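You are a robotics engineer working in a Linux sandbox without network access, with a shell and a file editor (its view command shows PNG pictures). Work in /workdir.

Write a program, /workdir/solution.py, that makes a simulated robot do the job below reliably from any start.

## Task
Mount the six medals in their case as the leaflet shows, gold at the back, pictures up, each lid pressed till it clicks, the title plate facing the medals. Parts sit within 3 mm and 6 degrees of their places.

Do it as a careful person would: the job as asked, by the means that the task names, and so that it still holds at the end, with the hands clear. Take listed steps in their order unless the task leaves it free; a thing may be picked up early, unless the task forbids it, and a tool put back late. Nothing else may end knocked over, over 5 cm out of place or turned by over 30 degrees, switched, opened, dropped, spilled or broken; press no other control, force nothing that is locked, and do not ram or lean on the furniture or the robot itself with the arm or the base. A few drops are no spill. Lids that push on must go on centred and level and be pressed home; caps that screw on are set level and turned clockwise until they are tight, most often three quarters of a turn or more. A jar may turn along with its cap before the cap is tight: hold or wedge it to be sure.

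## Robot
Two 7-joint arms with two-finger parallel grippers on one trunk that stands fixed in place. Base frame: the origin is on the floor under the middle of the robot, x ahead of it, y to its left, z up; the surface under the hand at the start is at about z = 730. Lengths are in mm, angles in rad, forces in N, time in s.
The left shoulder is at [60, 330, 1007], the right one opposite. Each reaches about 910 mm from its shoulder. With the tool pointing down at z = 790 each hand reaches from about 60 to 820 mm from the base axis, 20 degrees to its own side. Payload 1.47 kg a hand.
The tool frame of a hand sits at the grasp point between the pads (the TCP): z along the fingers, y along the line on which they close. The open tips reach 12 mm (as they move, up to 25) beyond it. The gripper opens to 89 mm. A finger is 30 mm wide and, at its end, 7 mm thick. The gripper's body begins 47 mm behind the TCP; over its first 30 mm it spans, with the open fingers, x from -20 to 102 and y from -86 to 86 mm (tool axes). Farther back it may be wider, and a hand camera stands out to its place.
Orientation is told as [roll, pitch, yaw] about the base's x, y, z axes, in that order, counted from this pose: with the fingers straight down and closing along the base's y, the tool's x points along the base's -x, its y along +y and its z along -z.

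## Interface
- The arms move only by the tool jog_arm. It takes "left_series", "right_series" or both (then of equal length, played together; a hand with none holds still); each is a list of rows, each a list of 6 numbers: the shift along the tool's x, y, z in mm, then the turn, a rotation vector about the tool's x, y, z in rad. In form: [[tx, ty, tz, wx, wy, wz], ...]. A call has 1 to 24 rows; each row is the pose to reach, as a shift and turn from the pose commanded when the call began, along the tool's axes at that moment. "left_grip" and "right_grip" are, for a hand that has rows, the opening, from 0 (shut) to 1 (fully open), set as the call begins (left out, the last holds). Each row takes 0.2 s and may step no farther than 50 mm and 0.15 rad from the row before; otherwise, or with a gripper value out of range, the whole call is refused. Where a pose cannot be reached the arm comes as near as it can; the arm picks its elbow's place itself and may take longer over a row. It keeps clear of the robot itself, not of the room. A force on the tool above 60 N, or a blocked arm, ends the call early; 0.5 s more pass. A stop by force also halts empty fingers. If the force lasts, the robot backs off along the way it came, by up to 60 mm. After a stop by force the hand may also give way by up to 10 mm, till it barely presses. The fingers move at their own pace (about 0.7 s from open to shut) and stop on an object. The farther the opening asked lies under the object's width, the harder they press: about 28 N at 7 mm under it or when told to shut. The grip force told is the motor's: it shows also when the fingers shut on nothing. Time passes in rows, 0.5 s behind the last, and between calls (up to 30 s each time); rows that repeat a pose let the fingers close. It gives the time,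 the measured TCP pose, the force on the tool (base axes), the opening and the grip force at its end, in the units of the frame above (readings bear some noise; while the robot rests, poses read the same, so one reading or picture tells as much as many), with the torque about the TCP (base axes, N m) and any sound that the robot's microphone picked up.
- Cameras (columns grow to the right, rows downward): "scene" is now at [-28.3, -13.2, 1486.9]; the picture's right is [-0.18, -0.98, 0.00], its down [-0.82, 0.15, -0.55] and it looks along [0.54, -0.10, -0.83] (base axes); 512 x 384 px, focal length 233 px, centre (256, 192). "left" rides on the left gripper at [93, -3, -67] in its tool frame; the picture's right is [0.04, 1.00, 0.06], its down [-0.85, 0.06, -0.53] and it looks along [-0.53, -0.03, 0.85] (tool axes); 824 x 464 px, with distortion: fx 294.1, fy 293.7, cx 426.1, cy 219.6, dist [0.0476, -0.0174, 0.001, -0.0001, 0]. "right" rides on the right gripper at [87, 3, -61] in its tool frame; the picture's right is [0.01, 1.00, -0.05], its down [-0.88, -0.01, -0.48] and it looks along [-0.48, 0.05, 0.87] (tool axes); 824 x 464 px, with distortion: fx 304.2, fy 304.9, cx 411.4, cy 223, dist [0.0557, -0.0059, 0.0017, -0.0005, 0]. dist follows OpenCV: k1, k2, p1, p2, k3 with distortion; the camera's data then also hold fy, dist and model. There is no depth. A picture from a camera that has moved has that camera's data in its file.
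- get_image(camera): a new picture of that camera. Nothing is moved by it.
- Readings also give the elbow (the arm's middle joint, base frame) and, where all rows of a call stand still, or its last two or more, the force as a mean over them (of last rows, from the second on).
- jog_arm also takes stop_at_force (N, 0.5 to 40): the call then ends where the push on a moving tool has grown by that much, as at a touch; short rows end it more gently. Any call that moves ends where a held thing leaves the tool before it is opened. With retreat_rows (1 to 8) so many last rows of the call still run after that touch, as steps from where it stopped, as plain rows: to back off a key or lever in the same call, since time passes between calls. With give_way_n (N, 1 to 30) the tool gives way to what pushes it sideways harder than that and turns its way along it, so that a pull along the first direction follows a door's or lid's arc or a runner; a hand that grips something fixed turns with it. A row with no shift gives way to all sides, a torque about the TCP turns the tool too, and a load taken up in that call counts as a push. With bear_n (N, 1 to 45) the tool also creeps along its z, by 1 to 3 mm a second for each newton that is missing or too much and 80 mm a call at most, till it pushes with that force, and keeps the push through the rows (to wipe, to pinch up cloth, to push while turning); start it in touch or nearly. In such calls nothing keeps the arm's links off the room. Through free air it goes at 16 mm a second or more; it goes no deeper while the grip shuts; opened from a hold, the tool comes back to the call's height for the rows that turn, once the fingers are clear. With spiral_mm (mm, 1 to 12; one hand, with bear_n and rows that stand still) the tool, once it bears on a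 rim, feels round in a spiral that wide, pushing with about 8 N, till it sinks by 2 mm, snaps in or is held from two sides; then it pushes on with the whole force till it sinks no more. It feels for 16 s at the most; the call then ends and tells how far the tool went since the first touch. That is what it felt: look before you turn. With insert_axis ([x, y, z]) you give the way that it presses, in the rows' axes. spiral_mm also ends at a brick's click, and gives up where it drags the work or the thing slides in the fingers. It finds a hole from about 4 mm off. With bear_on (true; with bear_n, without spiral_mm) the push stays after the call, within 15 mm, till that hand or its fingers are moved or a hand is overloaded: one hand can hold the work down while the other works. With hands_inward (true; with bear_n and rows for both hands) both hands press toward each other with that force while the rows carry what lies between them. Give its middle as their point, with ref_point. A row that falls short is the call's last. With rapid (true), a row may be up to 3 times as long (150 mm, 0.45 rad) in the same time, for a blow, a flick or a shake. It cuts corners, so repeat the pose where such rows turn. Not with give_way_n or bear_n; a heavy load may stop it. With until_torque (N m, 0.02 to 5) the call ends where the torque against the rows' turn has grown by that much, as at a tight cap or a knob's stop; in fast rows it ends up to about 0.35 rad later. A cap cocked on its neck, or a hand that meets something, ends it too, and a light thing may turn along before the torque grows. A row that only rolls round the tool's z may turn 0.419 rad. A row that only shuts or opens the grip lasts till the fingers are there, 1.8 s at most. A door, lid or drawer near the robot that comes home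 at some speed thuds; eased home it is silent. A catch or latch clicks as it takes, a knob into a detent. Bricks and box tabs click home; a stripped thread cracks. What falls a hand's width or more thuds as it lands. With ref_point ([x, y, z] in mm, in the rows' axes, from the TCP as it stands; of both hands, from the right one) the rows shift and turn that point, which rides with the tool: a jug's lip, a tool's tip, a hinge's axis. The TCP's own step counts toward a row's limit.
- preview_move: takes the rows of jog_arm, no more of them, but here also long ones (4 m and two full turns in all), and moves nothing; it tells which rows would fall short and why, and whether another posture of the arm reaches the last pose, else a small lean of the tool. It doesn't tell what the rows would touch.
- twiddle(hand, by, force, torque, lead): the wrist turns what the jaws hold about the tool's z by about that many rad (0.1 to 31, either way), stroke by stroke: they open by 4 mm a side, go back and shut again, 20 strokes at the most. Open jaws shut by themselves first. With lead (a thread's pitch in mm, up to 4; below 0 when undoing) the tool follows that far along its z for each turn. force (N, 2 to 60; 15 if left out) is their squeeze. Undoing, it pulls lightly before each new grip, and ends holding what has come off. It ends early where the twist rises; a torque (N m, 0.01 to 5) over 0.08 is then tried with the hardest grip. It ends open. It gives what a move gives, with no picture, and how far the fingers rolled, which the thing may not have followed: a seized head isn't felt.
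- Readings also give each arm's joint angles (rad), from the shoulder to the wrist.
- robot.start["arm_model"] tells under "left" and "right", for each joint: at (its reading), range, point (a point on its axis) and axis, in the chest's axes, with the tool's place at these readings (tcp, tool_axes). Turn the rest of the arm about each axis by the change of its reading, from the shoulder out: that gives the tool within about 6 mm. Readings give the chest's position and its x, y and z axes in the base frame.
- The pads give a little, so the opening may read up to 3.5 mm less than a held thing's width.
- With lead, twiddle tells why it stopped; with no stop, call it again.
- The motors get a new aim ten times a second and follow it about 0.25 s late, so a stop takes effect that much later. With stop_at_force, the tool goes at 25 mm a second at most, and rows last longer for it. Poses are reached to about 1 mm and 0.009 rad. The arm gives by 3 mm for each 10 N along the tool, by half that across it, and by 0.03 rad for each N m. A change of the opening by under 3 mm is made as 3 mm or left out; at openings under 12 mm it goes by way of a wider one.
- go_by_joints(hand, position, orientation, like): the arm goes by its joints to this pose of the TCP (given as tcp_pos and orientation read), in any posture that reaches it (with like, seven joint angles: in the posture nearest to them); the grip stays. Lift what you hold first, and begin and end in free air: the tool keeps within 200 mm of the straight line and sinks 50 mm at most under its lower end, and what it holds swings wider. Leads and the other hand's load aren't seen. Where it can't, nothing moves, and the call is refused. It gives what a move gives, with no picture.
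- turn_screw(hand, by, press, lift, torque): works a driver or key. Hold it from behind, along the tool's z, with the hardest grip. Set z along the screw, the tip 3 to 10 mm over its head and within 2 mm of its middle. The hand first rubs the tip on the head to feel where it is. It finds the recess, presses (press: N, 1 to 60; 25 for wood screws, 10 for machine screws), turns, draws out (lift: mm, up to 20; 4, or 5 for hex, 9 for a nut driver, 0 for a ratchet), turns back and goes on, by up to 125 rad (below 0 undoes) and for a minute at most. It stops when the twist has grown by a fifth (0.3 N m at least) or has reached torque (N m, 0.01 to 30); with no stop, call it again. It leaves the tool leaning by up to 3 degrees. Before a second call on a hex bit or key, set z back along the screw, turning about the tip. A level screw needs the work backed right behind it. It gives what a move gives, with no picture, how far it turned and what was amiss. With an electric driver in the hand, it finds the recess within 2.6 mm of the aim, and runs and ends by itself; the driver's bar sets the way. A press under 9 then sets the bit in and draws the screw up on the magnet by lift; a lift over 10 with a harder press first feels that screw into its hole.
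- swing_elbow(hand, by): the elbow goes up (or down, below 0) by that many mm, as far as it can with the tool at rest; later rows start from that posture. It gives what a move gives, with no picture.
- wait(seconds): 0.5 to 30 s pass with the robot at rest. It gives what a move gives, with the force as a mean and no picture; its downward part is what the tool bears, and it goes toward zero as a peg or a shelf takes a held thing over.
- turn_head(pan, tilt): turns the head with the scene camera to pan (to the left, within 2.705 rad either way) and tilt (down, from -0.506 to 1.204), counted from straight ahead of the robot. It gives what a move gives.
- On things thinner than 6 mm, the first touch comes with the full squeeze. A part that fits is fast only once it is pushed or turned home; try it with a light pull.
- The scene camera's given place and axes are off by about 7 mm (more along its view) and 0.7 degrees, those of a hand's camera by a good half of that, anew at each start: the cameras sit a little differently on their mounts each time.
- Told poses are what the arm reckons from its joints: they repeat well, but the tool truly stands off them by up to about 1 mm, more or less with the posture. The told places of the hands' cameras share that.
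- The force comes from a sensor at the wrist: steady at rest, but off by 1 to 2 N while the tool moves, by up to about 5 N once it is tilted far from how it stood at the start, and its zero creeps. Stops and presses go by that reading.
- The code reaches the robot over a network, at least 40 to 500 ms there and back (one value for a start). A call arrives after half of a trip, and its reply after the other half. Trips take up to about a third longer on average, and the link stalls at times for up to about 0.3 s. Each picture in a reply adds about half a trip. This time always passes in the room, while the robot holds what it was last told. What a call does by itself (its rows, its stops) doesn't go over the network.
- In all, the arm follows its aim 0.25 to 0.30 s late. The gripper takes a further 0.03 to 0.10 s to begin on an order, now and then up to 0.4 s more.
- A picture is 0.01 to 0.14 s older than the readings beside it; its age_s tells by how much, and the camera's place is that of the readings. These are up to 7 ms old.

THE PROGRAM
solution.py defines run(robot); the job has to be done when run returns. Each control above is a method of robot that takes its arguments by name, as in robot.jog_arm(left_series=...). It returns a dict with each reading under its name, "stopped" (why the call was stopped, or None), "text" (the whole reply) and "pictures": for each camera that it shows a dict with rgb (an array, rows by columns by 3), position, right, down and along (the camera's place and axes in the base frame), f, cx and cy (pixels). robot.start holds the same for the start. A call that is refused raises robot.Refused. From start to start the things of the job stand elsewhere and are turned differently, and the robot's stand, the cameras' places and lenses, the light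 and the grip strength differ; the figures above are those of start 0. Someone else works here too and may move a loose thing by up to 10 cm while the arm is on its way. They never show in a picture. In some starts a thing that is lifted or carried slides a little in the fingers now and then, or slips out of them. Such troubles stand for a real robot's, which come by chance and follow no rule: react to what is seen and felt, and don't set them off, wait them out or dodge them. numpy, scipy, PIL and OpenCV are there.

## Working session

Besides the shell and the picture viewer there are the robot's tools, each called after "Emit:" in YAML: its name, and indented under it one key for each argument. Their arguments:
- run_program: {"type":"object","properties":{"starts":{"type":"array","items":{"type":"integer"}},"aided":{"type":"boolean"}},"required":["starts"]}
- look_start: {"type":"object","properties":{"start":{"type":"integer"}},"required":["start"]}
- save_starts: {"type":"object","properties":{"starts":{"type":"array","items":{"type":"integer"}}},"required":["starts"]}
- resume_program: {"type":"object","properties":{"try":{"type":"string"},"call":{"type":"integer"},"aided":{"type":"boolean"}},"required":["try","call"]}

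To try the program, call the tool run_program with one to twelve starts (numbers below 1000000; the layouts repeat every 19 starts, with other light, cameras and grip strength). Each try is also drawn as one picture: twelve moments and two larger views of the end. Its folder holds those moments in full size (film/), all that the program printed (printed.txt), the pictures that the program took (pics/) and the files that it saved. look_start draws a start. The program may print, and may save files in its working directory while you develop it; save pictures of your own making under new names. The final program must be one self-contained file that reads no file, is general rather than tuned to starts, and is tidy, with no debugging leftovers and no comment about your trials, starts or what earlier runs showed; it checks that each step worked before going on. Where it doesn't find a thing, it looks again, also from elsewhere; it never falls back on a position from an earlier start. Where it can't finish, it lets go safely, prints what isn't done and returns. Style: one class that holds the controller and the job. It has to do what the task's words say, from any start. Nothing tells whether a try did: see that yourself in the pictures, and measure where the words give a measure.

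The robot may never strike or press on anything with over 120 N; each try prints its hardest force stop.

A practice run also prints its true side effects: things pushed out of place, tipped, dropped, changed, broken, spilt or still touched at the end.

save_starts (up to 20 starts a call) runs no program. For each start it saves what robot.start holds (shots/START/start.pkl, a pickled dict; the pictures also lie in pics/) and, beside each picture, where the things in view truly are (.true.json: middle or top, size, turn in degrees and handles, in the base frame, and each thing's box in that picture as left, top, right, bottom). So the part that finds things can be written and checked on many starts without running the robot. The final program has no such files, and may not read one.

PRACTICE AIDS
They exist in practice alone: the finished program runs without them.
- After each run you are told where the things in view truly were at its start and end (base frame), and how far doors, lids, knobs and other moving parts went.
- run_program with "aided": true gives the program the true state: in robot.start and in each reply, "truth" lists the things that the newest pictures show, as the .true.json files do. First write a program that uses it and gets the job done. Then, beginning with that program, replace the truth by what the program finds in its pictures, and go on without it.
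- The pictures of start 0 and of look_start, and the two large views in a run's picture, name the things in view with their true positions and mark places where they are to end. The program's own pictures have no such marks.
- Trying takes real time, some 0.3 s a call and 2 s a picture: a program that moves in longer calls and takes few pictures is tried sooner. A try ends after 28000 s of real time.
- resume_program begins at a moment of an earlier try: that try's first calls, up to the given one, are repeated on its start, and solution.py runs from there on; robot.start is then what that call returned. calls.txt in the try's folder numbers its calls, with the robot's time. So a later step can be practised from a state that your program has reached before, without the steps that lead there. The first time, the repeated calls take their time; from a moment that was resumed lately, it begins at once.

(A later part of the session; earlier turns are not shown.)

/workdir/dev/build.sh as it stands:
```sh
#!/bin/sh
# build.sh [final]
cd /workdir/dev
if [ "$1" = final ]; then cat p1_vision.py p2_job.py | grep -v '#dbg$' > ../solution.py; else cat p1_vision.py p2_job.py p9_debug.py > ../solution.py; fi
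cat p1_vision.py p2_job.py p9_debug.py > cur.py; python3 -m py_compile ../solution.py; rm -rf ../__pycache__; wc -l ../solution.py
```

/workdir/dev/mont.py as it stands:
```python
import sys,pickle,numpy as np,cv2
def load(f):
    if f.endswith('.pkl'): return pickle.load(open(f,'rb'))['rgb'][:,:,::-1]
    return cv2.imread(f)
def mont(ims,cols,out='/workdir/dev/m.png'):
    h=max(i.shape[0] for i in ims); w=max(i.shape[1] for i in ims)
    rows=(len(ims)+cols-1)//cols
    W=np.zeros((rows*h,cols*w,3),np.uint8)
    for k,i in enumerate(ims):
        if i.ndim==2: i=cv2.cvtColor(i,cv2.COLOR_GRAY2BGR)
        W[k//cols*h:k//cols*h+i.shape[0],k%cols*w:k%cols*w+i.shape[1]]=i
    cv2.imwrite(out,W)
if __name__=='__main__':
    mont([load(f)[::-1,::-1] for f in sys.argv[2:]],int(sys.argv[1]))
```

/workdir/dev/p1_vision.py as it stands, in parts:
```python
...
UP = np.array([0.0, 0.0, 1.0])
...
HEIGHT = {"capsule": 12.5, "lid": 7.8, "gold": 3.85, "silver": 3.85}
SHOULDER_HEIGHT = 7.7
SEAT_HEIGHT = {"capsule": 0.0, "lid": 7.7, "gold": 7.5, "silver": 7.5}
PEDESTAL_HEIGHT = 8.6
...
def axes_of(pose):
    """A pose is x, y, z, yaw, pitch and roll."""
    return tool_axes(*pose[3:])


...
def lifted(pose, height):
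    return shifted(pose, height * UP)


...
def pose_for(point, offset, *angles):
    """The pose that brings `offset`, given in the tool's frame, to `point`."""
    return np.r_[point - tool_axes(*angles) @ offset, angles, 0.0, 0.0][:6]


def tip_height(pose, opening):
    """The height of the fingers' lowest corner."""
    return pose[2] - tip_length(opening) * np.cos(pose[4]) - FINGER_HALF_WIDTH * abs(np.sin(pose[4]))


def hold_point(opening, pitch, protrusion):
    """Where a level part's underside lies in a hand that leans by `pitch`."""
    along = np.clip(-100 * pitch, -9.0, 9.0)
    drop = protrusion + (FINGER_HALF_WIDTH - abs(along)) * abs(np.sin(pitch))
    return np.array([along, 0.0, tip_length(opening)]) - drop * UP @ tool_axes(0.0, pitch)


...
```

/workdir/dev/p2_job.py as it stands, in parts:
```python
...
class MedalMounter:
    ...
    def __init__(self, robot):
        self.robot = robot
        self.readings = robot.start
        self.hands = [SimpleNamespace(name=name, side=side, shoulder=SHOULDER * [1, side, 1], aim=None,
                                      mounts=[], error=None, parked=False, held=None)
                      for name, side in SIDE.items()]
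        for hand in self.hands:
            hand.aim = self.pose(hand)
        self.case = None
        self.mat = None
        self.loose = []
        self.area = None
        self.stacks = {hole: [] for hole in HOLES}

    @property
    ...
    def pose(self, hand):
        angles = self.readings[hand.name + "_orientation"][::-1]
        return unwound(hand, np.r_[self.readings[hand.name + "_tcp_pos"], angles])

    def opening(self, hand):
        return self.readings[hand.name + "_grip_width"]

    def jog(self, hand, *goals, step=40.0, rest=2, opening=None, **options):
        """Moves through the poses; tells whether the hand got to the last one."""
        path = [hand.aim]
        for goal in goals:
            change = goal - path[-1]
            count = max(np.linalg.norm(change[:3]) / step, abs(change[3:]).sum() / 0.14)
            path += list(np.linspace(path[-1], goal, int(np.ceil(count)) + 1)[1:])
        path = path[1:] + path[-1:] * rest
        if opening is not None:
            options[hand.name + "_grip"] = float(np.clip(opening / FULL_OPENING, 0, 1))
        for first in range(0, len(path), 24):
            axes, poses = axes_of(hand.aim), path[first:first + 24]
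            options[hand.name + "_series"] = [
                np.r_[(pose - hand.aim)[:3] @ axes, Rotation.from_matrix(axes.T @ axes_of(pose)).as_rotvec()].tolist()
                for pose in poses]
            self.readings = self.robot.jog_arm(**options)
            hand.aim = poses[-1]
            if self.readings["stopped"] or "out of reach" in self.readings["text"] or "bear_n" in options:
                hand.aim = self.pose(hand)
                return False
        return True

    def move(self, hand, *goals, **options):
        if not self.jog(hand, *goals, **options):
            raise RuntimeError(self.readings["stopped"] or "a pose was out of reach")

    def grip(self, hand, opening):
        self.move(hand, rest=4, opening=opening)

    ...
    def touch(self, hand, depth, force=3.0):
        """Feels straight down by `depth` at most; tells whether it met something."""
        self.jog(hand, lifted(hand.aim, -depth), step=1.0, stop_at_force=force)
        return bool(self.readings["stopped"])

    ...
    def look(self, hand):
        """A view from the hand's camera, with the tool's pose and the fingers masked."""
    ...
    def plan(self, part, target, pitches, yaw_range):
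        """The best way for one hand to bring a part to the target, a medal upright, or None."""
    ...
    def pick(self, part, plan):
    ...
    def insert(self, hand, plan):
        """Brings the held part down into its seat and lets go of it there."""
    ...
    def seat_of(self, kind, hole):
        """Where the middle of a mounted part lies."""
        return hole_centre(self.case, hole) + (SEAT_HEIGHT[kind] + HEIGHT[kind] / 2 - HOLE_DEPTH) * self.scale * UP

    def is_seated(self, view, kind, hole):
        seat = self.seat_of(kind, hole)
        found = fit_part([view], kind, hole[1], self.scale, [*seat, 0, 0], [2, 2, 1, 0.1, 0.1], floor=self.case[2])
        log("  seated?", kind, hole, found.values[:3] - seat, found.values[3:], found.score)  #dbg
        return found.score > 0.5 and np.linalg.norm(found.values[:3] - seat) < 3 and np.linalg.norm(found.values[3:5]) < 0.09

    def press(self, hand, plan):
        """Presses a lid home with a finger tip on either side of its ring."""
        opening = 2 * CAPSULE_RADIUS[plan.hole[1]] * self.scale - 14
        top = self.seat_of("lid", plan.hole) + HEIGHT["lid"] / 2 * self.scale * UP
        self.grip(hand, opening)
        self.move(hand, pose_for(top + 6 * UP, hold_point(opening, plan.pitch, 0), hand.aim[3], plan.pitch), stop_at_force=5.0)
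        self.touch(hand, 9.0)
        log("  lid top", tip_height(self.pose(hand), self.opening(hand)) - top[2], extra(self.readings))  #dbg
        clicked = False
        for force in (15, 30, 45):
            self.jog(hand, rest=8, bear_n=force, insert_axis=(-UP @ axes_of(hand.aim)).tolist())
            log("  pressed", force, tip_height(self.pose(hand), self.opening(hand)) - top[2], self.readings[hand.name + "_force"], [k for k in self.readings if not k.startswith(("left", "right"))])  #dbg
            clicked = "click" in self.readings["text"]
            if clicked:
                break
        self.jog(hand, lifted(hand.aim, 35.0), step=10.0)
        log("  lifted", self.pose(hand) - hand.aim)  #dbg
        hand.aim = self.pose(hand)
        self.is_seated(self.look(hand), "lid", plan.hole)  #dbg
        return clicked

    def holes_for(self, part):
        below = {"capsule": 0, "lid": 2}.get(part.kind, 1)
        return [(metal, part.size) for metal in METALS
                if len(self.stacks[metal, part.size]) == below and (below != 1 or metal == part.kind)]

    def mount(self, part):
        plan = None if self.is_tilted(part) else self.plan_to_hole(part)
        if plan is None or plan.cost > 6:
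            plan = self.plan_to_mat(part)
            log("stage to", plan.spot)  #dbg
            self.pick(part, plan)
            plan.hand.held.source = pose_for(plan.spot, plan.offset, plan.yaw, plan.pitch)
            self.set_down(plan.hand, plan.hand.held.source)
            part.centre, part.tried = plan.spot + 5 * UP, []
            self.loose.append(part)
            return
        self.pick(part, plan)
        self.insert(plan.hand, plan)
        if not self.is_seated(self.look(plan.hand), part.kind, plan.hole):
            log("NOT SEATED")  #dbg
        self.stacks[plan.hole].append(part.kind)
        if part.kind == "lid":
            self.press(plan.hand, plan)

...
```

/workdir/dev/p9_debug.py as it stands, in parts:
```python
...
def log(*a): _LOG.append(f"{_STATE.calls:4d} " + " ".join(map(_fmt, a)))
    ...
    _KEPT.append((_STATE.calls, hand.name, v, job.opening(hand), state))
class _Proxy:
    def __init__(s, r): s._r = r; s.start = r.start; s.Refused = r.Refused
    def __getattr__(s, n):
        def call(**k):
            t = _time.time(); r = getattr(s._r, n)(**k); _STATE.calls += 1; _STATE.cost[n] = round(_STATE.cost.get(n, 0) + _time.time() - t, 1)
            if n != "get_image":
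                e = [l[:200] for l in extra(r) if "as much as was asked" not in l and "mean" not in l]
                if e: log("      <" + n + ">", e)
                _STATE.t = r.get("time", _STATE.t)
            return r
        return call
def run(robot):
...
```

View /workdir/runs/008_start1/film.png

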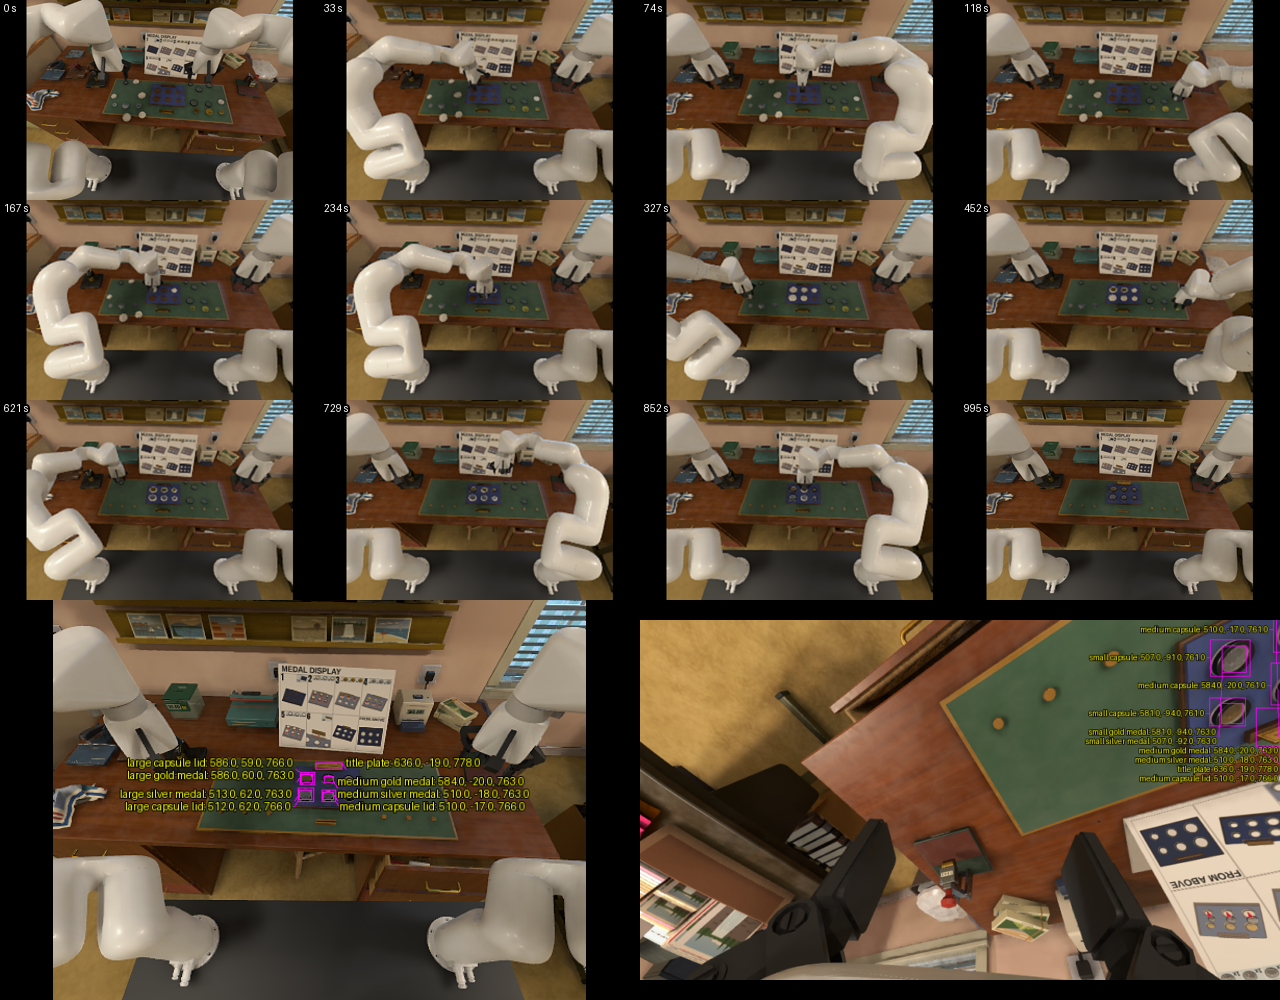

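```bash
cd /workdir; nproc; free -g | head -2; cat runs/008_start1/printed.txt; grep -E "TROUBLE|NOT SEATED|landed|lid top|pressed|plate|stage|heard" runs/008_start1/log.txt | sed -e "s/'stops so far[^']*'//" | cut -c1-200 | head -90
```

```text
2
               total        used        free      shared  buff/cache   available
Mem:               3           0           3           0           0           3
calls 567 sim 994.8 real 1129 cpu 26 {'get_image': 125.4, 'go_by_joints': 22.2, 'turn_head': 0.9, 'jog_arm': 957.6}
  72   landed capsule (gold 2) [-0.23 -0.09 2.64] [-0.1, 0.0, 0.4]
  98   landed capsule (gold 0) [0.36 0.32 2.76] [-0.1, -0.2, -0.2]
 117   landed capsule (gold 1) [-0.07 0.39 2.69] [-0.3, -0.1, 0.3]
 140   landed capsule (silver 1) [-0.02 -0.19 2.55] [0.1, -0.2, 0.0]
 149 stage to [520.26 161.91 741.30]
 181   landed capsule (silver 0) [0.19 -0.25 2.73] [0.4, -0.3, -0.3]
 204   landed capsule (silver 2) [0.37 -0.02 3.22] [-0.3, -0.3, -0.2]
 230   landed gold (gold 1) [-0.05 -0.33 -0.49] [0.1, -0.1, 0.3]
 253   landed gold (gold 0) [-0.10 -0.27 0.01] [0.0, 0.2, 0.5]
 276   landed gold (gold 2) [0.26 -0.14 -0.28] [0.1, 0.0, 0.3]
 306   landed silver (silver 1) [0.29 0.78 0.20] [0.6, 0.0, -0.3]
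 328   landed silver (silver 0) [-0.02 0.34 -0.08] [0.4, -0.1, -0.3]
 351   landed silver (silver 2) [-0.61 -0.20 0.35] [0.9, 0.3, -0.1]
 374   landed lid (gold 2) [-0.17 0.57 4.00] [0.5, 0.8, 0.1]
 380   lid top 1.80 ["stopped in row 7 (left hand): the force on the tool changed by as much as was asked; the commanded pose now lies on the row's line, as far along as the tool got"]
 381       <jog_arm> ['heard: snap']
 381   pressed 15 -0.13 [-2.1, 3.9, 14.9] ['stopped', 'text', 'time', 'chest position', 'chest axes', 'head pan, tilt', 'heard', 'pictures']
 382   pressed 30 -0.39 [-5.6, 7.5, 30.9] ['stopped', 'text', 'time', 'chest position', 'chest axes', 'head pan, tilt', 'pictures']
 383   pressed 45 -0.46 [-10.8, 12.7, 46.2] ['stopped', 'text', 'time', 'chest position', 'chest axes', 'head pan, tilt', 'pictures']
 408   landed lid (gold 0) [0.20 0.08 3.48] [0.0, -0.3, 0.5]
 414   lid top 1.88 ["stopped in row 7 (right hand): the force on the tool changed by as much as was asked; the commanded pose now lies on the row's line, as far along as the tool got"]
 415       <jog_arm> ['heard: snap']
 415   pressed 15 -0.26 [-0.3, -1.5, 12.7] ['stopped', 'text', 'time', 'chest position', 'chest axes', 'head pan, tilt', 'heard', 'pictures']
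 416   pressed 30 -1.74 [-6.9, -7.2, 29.4] ['stopped', 'text', 'time', 'chest position', 'chest axes', 'head pan, tilt', 'pictures']
 417   pressed 45 -32.76 [2.9, 2.6, 16.1] ['stopped', 'text', 'time', 'chest position', 'chest axes', 'head pan, tilt', 'pictures']
 437   landed lid (silver 2) [-0.39 -0.34 3.48] [0.1, -0.4, 0.3]
 443   lid top 1.87 ["stopped in row 6 (right hand): the force on the tool changed by as much as was asked; the commanded pose now lies on the row's line, as far along as the tool got"]
 444   pressed 15 1.00 [-4.1, -3.0, 13.3] ['stopped', 'text', 'time', 'chest position', 'chest axes', 'head pan, tilt', 'pictures']
 445       <jog_arm> ['heard: snap']
 445   pressed 30 -0.21 [-7.4, -6.0, 29.1] ['stopped', 'text', 'time', 'chest position', 'chest axes', 'head pan, tilt', 'heard', 'pictures']
 446   pressed 45 -1.13 [-12.3, -10.1, 46.7] ['stopped', 'text', 'time', 'chest position', 'chest axes', 'head pan, tilt', 'pictures']
 468   landed lid (silver 0) [0.39 -0.23 3.22] [0.1, -0.1, 0.5]
 474   lid top 1.87 ["stopped in row 6 (right hand): the force on the tool changed by as much as was asked; the commanded pose now lies on the row's line, as far along as the tool got"]
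 475       <jog_arm> ['heard: snap']
 475   pressed 15 -0.27 [-3.8, -3.1, 15.4] ['stopped', 'text', 'time', 'chest position', 'chest axes', 'head pan, tilt', 'heard', 'pictures']
 476   pressed 30 -0.89 [-7.3, -8.1, 33.8] ['stopped', 'text', 'time', 'chest position', 'chest axes', 'head pan, tilt', 'pictures']
 477   pressed 45 -19.51 [1.1, 1.6, 14.9] ['stopped', 'text', 'time', 'chest position', 'chest axes', 'head pan, tilt', 'pictures']
 495   landed lid (gold 1) [-0.29 -0.68 3.66] [0.1, -0.2, 0.7]
 501   lid top 1.94 ["stopped in row 8 (right hand): the force on the tool changed by as much as was asked; the commanded pose now lies on the row's line, as far along as the tool got"]
 502       <jog_arm> ['heard: snap']
 502   pressed 15 -0.62 [-3.5, -1.8, 14.9] ['stopped', 'text', 'time', 'chest position', 'chest axes', 'head pan, tilt', 'heard', 'pictures']
 503   pressed 30 -0.88 [-8.5, -5.8, 30.5] ['stopped', 'text', 'time', 'chest position', 'chest axes', 'head pan, tilt', 'pictures']
 504   pressed 45 -30.00 [2.1, 4.1, 12.4] ['stopped', 'text', 'time', 'chest position', 'chest axes', 'head pan, tilt', 'pictures']
 526   landed lid (silver 1) [-0.48 -0.12 3.03] [0.0, 0.0, 0.6]
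 532   lid top 1.83 ["stopped in row 6 (right hand): the force on the tool changed by as much as was asked; the commanded pose now lies on the row's line, as far along as the tool got"]
 533       <jog_arm> ['heard: snap']
 533   pressed 15 -0.79 [-2.6, -1.1, 13.5] ['stopped', 'text', 'time', 'chest position', 'chest axes', 'head pan, tilt', 'heard', 'pictures']
 534   pressed 30 -0.79 [-7.9, -3.6, 28.8] ['stopped', 'text', 'time', 'chest position', 'chest axes', 'head pan, tilt', 'pictures']
 535   pressed 45 -17.38 [1.5, 6.9, 16.2] ['stopped', 'text', 'time', 'chest position', 'chest axes', 'head pan, tilt', 'pictures']
 547 plate [412.36 -10.28 758.72 0.000 -0.008 -0.031] 0.77 [1.81 -0.71]
 551 pick plate left [412.36 -10.28 784.14 1.540 0.000 0.000] [-0.71 0.00 0.00 0.000 0.002 -0.007] 0.46
 558   held plate [0.20 0.10 -0.00 -0.000 0.000 0.000] 0.57
 560   landed plate 0.00 [-0.42 -0.43 9.53 -0.000 -0.005 0.000] [0.8, 0.8, -1.0] [-0.11, 0.15, 0.02]
 561   pushed plate [-0.42 -0.53 9.63 -0.000 -0.006 -0.004] [0.6, 0.6, -0.5]
```

```bash
cd /workdir; awk '$1>=409 && $1<=421' runs/008_start1/log.txt | sed -e "s/'stops so far[^']*'//" | cut -c1-260; awk '$1>=503 && $1<=507' runs/008_start1/log.txt | sed -e "s/'stops so far[^']*'//" | cut -c1-260; sed -n 412,420p runs/008_start1/calls.txt | cut -c1-400; grep "seated? lid" runs/008_start1/log.txt; cd dev; python3 kv.py 008_start1 -c 411 419 471 479 498 506 529 537
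```

```text
 411   seated? lid (gold 0) [0.14 -0.09 1.06] [0.00 -0.00 0.00] 0.95
 414   lid top 1.88 ["stopped in row 7 (right hand): the force on the tool changed by as much as was asked; the commanded pose now lies on the row's line, as far along as the tool got"]
 415       <jog_arm> ['heard: snap']
 415   pressed 15 -0.26 [-0.3, -1.5, 12.7] ['stopped', 'text', 'time', 'chest position', 'chest axes', 'head pan, tilt', 'heard', 'pictures']
 416   pressed 30 -1.74 [-6.9, -7.2, 29.4] ['stopped', 'text', 'time', 'chest position', 'chest axes', 'head pan, tilt', 'pictures']
 417   pressed 45 -32.76 [2.9, 2.6, 16.1] ['stopped', 'text', 'time', 'chest position', 'chest axes', 'head pan, tilt', 'pictures']
 418       <jog_arm> ['stopped in row 4 (right hand): the held thing left the tool; the commanded pose is now the measured one']
 418   lifted [0.00 0.00 0.00 0.000 0.000 0.000]
 419   seated? lid (gold 0) [-0.05 -0.12 0.49] [0.00 -0.00 0.00] 0.52
 503   pressed 30 -0.88 [-8.5, -5.8, 30.5] ['stopped', 'text', 'time', 'chest position', 'chest axes', 'head pan, tilt', 'pictures']
 504   pressed 45 -30.00 [2.1, 4.1, 12.4] ['stopped', 'text', 'time', 'chest position', 'chest axes', 'head pan, tilt', 'pictures']
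 505   lifted [-2.00 -3.30 -3.70 -0.005 0.009 0.000]
 506   seated? lid (gold 1) [0.32 -0.20 0.39] [-0.01 0.00 0.00] 0.65
412 710.8 s jog_arm
413 712.5 s jog_arm
414 714.9 s jog_arm
415 718.0 s jog_arm
416 721.0 s jog_arm
417 723.4 s jog_arm
418 725.3 s jog_arm
419 725.6 s get_image
420 728.5 s jog_arm
 377   seated? lid (gold 2) [0.17 -0.66 1.11] [0.00 -0.00 0.00] 0.94
 385   seated? lid (gold 2) [-0.37 -0.11 0.57] [0.00 -0.00 0.00] 0.98
 411   seated? lid (gold 0) [0.14 -0.09 1.06] [0.00 -0.00 0.00] 0.95
 419   seated? lid (gold 0) [-0.05 -0.12 0.49] [0.00 -0.00 0.00] 0.52
 440   seated? lid (silver 2) [0.53 0.52 0.85] [-0.00 -0.00 0.00] 0.92
 448   seated? lid (silver 2) [-0.55 -0.18 0.04] [0.00 0.00 0.00] 0.95
 471   seated? lid (silver 0) [-0.57 0.34 1.12] [-0.00 -0.00 0.00] 0.92
 479   seated? lid (silver 0) [-0.56 0.34 0.31] [-0.00 0.00 0.00] 0.98
 498   seated? lid (gold 1) [0.34 0.29 1.20] [-0.00 -0.01 0.00] 0.92
 506   seated? lid (gold 1) [0.32 -0.20 0.39] [-0.01 0.00 0.00] 0.65
 529   seated? lid (silver 1) [0.75 0.03 1.25] [-0.00 -0.00 0.00] 0.94
 537   seated? lid (silver 1) [-0.06 -0.12 0.17] [-0.00 -0.00 0.00] 0.66
```

View /workdir/dev/m.png

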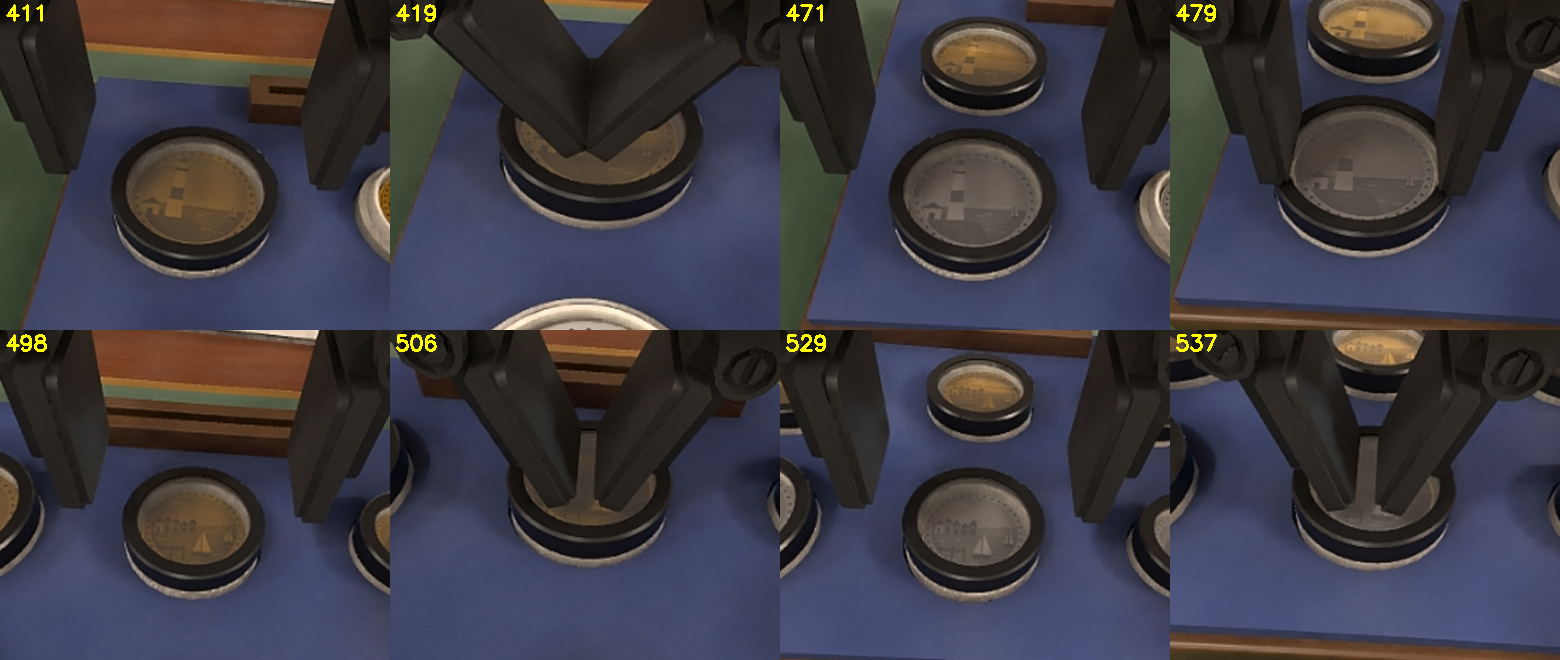

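```bash
cd /workdir; cat dev/truth.py; ls shots/6 shots/6/pics; head -c 700 shots/6/pics/*scene.true.json; echo; ls pics | head; grep -E "option metal" runs/008_start*/log.txt | wc -l
```

```text
import json,glob,pickle
def truth(s):
    out=[]
    for c in ('scene','left','right'):
        for t in json.load(open(f'/workdir/shots/{s}/pics/000_{c}.true.json'))['things']:
            k=t.get('centre') or t.get('top')
            if not any(o['name']==t['name'] and (o.get('centre') or o.get('top'))==k for o in out): out.append(t)
    return out
if __name__=='__main__':
    import sys
    for s in map(int,sys.argv[1:]):
        d=pickle.load(open(f'/workdir/shots/{s}/start.pkl','rb'))
        print('==',s,d['left_tcp_pos'],d['right_tcp_pos'],d['head pan, tilt'])
        for t in sorted(truth(s),key=lambda t:t['name']):
            print('  ',t['name'],t.get('centre'),t['size'],t['yaw'],t['tilt'],t['foot_top_z'],{k:v for k,v in t.items() if k not in('name','centre','size','yaw','tilt','foot_top_z','box')} or '')
shots/6:
pics
start.pkl

shots/6/pics:
000_left.json
000_left.png
000_left.true.json
000_right.json
000_right.png
000_right.true.json
000_scene.json
000_scene.png
000_scene.true.json
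{"time_s": 0.0, "things": [{"name": "large capsule", "centre": [437.0, 168.0, 756.0], "size": [52.0, 52.0, 12.0], "yaw": 60.0, "tilt": 0, "foot_top_z": [750.0, 762.0], "box": [214, 205, 226, 215]}, {"name": "large gold medal", "centre": [510.0, -262.0, 760.0], "size": [41.0, 41.0, 4.0], "yaw": -95.0, "tilt": 0, "foot_top_z": [758.0, 762.0], "box": [308, 193, 317, 200]}, {"name": "large capsule", "centre": [772.0, 353.0, 751.0], "size": [52.0, 52.0, 12.0], "yaw": 132.0, "tilt": 16, "foot_top_z": [735.0, 767.0], "box": [189, 157, 199, 163]}, {"name": "large silver medal", "centre": [508.0, 271.0, 760.0], "size": [41.0, 41.0, 4.0], "yaw": -72.0, "tilt": 0, "foot_top_z": [758.0, 762.0], "box": [
99
```

```bash
cd /workdir/dev; python3 - <<'E'
import re
s=open('p2_job.py').read()
a=s.index('    def press(self'); b=s.index('    def holes_for')
s=s[:a]+'''    def press(self, hand, plan):
        """Presses the middle of a lid with shut fingers, harder and harder; tells whether it clicked."""
        top = self.seat_of("lid", plan.hole) + HEIGHT["lid"] / 2 * self.scale * UP
        self.grip(hand, 0.0)
        self.move(hand, pose_for(top + 6 * UP, hold_point(0.0, plan.pitch, 0), hand.aim[3], plan.pitch), stop_at_force=5.0)
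        self.touch(hand, 10.0)
        log("  lid top", tip_height(self.pose(hand), self.opening(hand)) - top[2], self.opening(hand))  #dbg
        for force in (12, 20, 30, 42):
            if not self.clicked:
                self.jog(hand, rest=8, bear_n=force, insert_axis=(-UP @ axes_of(hand.aim)).tolist())
                log("  pressed", force, tip_height(self.pose(hand), self.opening(hand)) - top[2], self.readings[hand.name + "_force"], self.clicked)  #dbg
        self.jog(hand, lifted(hand.aim, 30.0), step=10.0)
        self.grip(hand, 60.0)  #dbg
        self.is_seated(self.look(hand), "lid", plan.hole)  #dbg
        return self.clicked

'''+s[b:]
s=s.replace('''            hand.aim = poses[-1]
            if self.readings["stopped"] or''','''            self.clicked |= any(sound in str(self.readings.get("heard")) for sound in ("click", "snap"))
            hand.aim = poses[-1]
            if self.readings["stopped"] or''')
s=s.replace('''        self.area = None
''','''        self.area = None
        self.clicked = False
''')
s=s.replace('''        self.pick(part, plan)
        self.insert(plan.hand, plan)
''','''        self.pick(part, plan)
        self.clicked = False
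        self.insert(plan.hand, plan)
''')
open('p2_job.py','w').write(s)
d=open('p9_debug.py').read()
d=d.replace('''if "as much as was asked" not in l and "mean" not in l]''','''if "as much as was asked" not in l and "mean" not in l and "stops so far" not in l and not l.startswith("truth")]''')
d=d.replace('''            return r
        return call''','''            _truth(r)
            return r
        return call''')
d=d.replace('''class _Proxy:''','''_SEEN = []
def _truth(r):
    t = r.get("truth")
    if not t: return
    try:
        for th in (t.get("things", sum([v["things"] if isinstance(v, dict) else v for v in t.values() if isinstance(v, (list, dict))], [])) if isinstance(t, dict) else t):
            c = np.array(th.get("centre") or th.get("top"), float)
            if not any(n == th["name"] and np.linalg.norm(c - o) < 2.5 and abs(k - th["tilt"]) < 4 for n, o, k in _SEEN):
                _SEEN.append((th["name"], c, th["tilt"])); log("      TRUE", th["name"], c.tolist(), th["yaw"], th["tilt"])
    except Exception as e:
        if len(_LOG) < 50: log("truth?", repr(e), str(t)[:300])
class _Proxy:''')
open('p9_debug.py','w').write(d)
E
sed -i 's/"gold": 7.5, "silver": 7.5/"gold": 6.6, "silver": 6.6/' p1_vision.py
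./build.sh
```

```text
1370 ../solution.py
```

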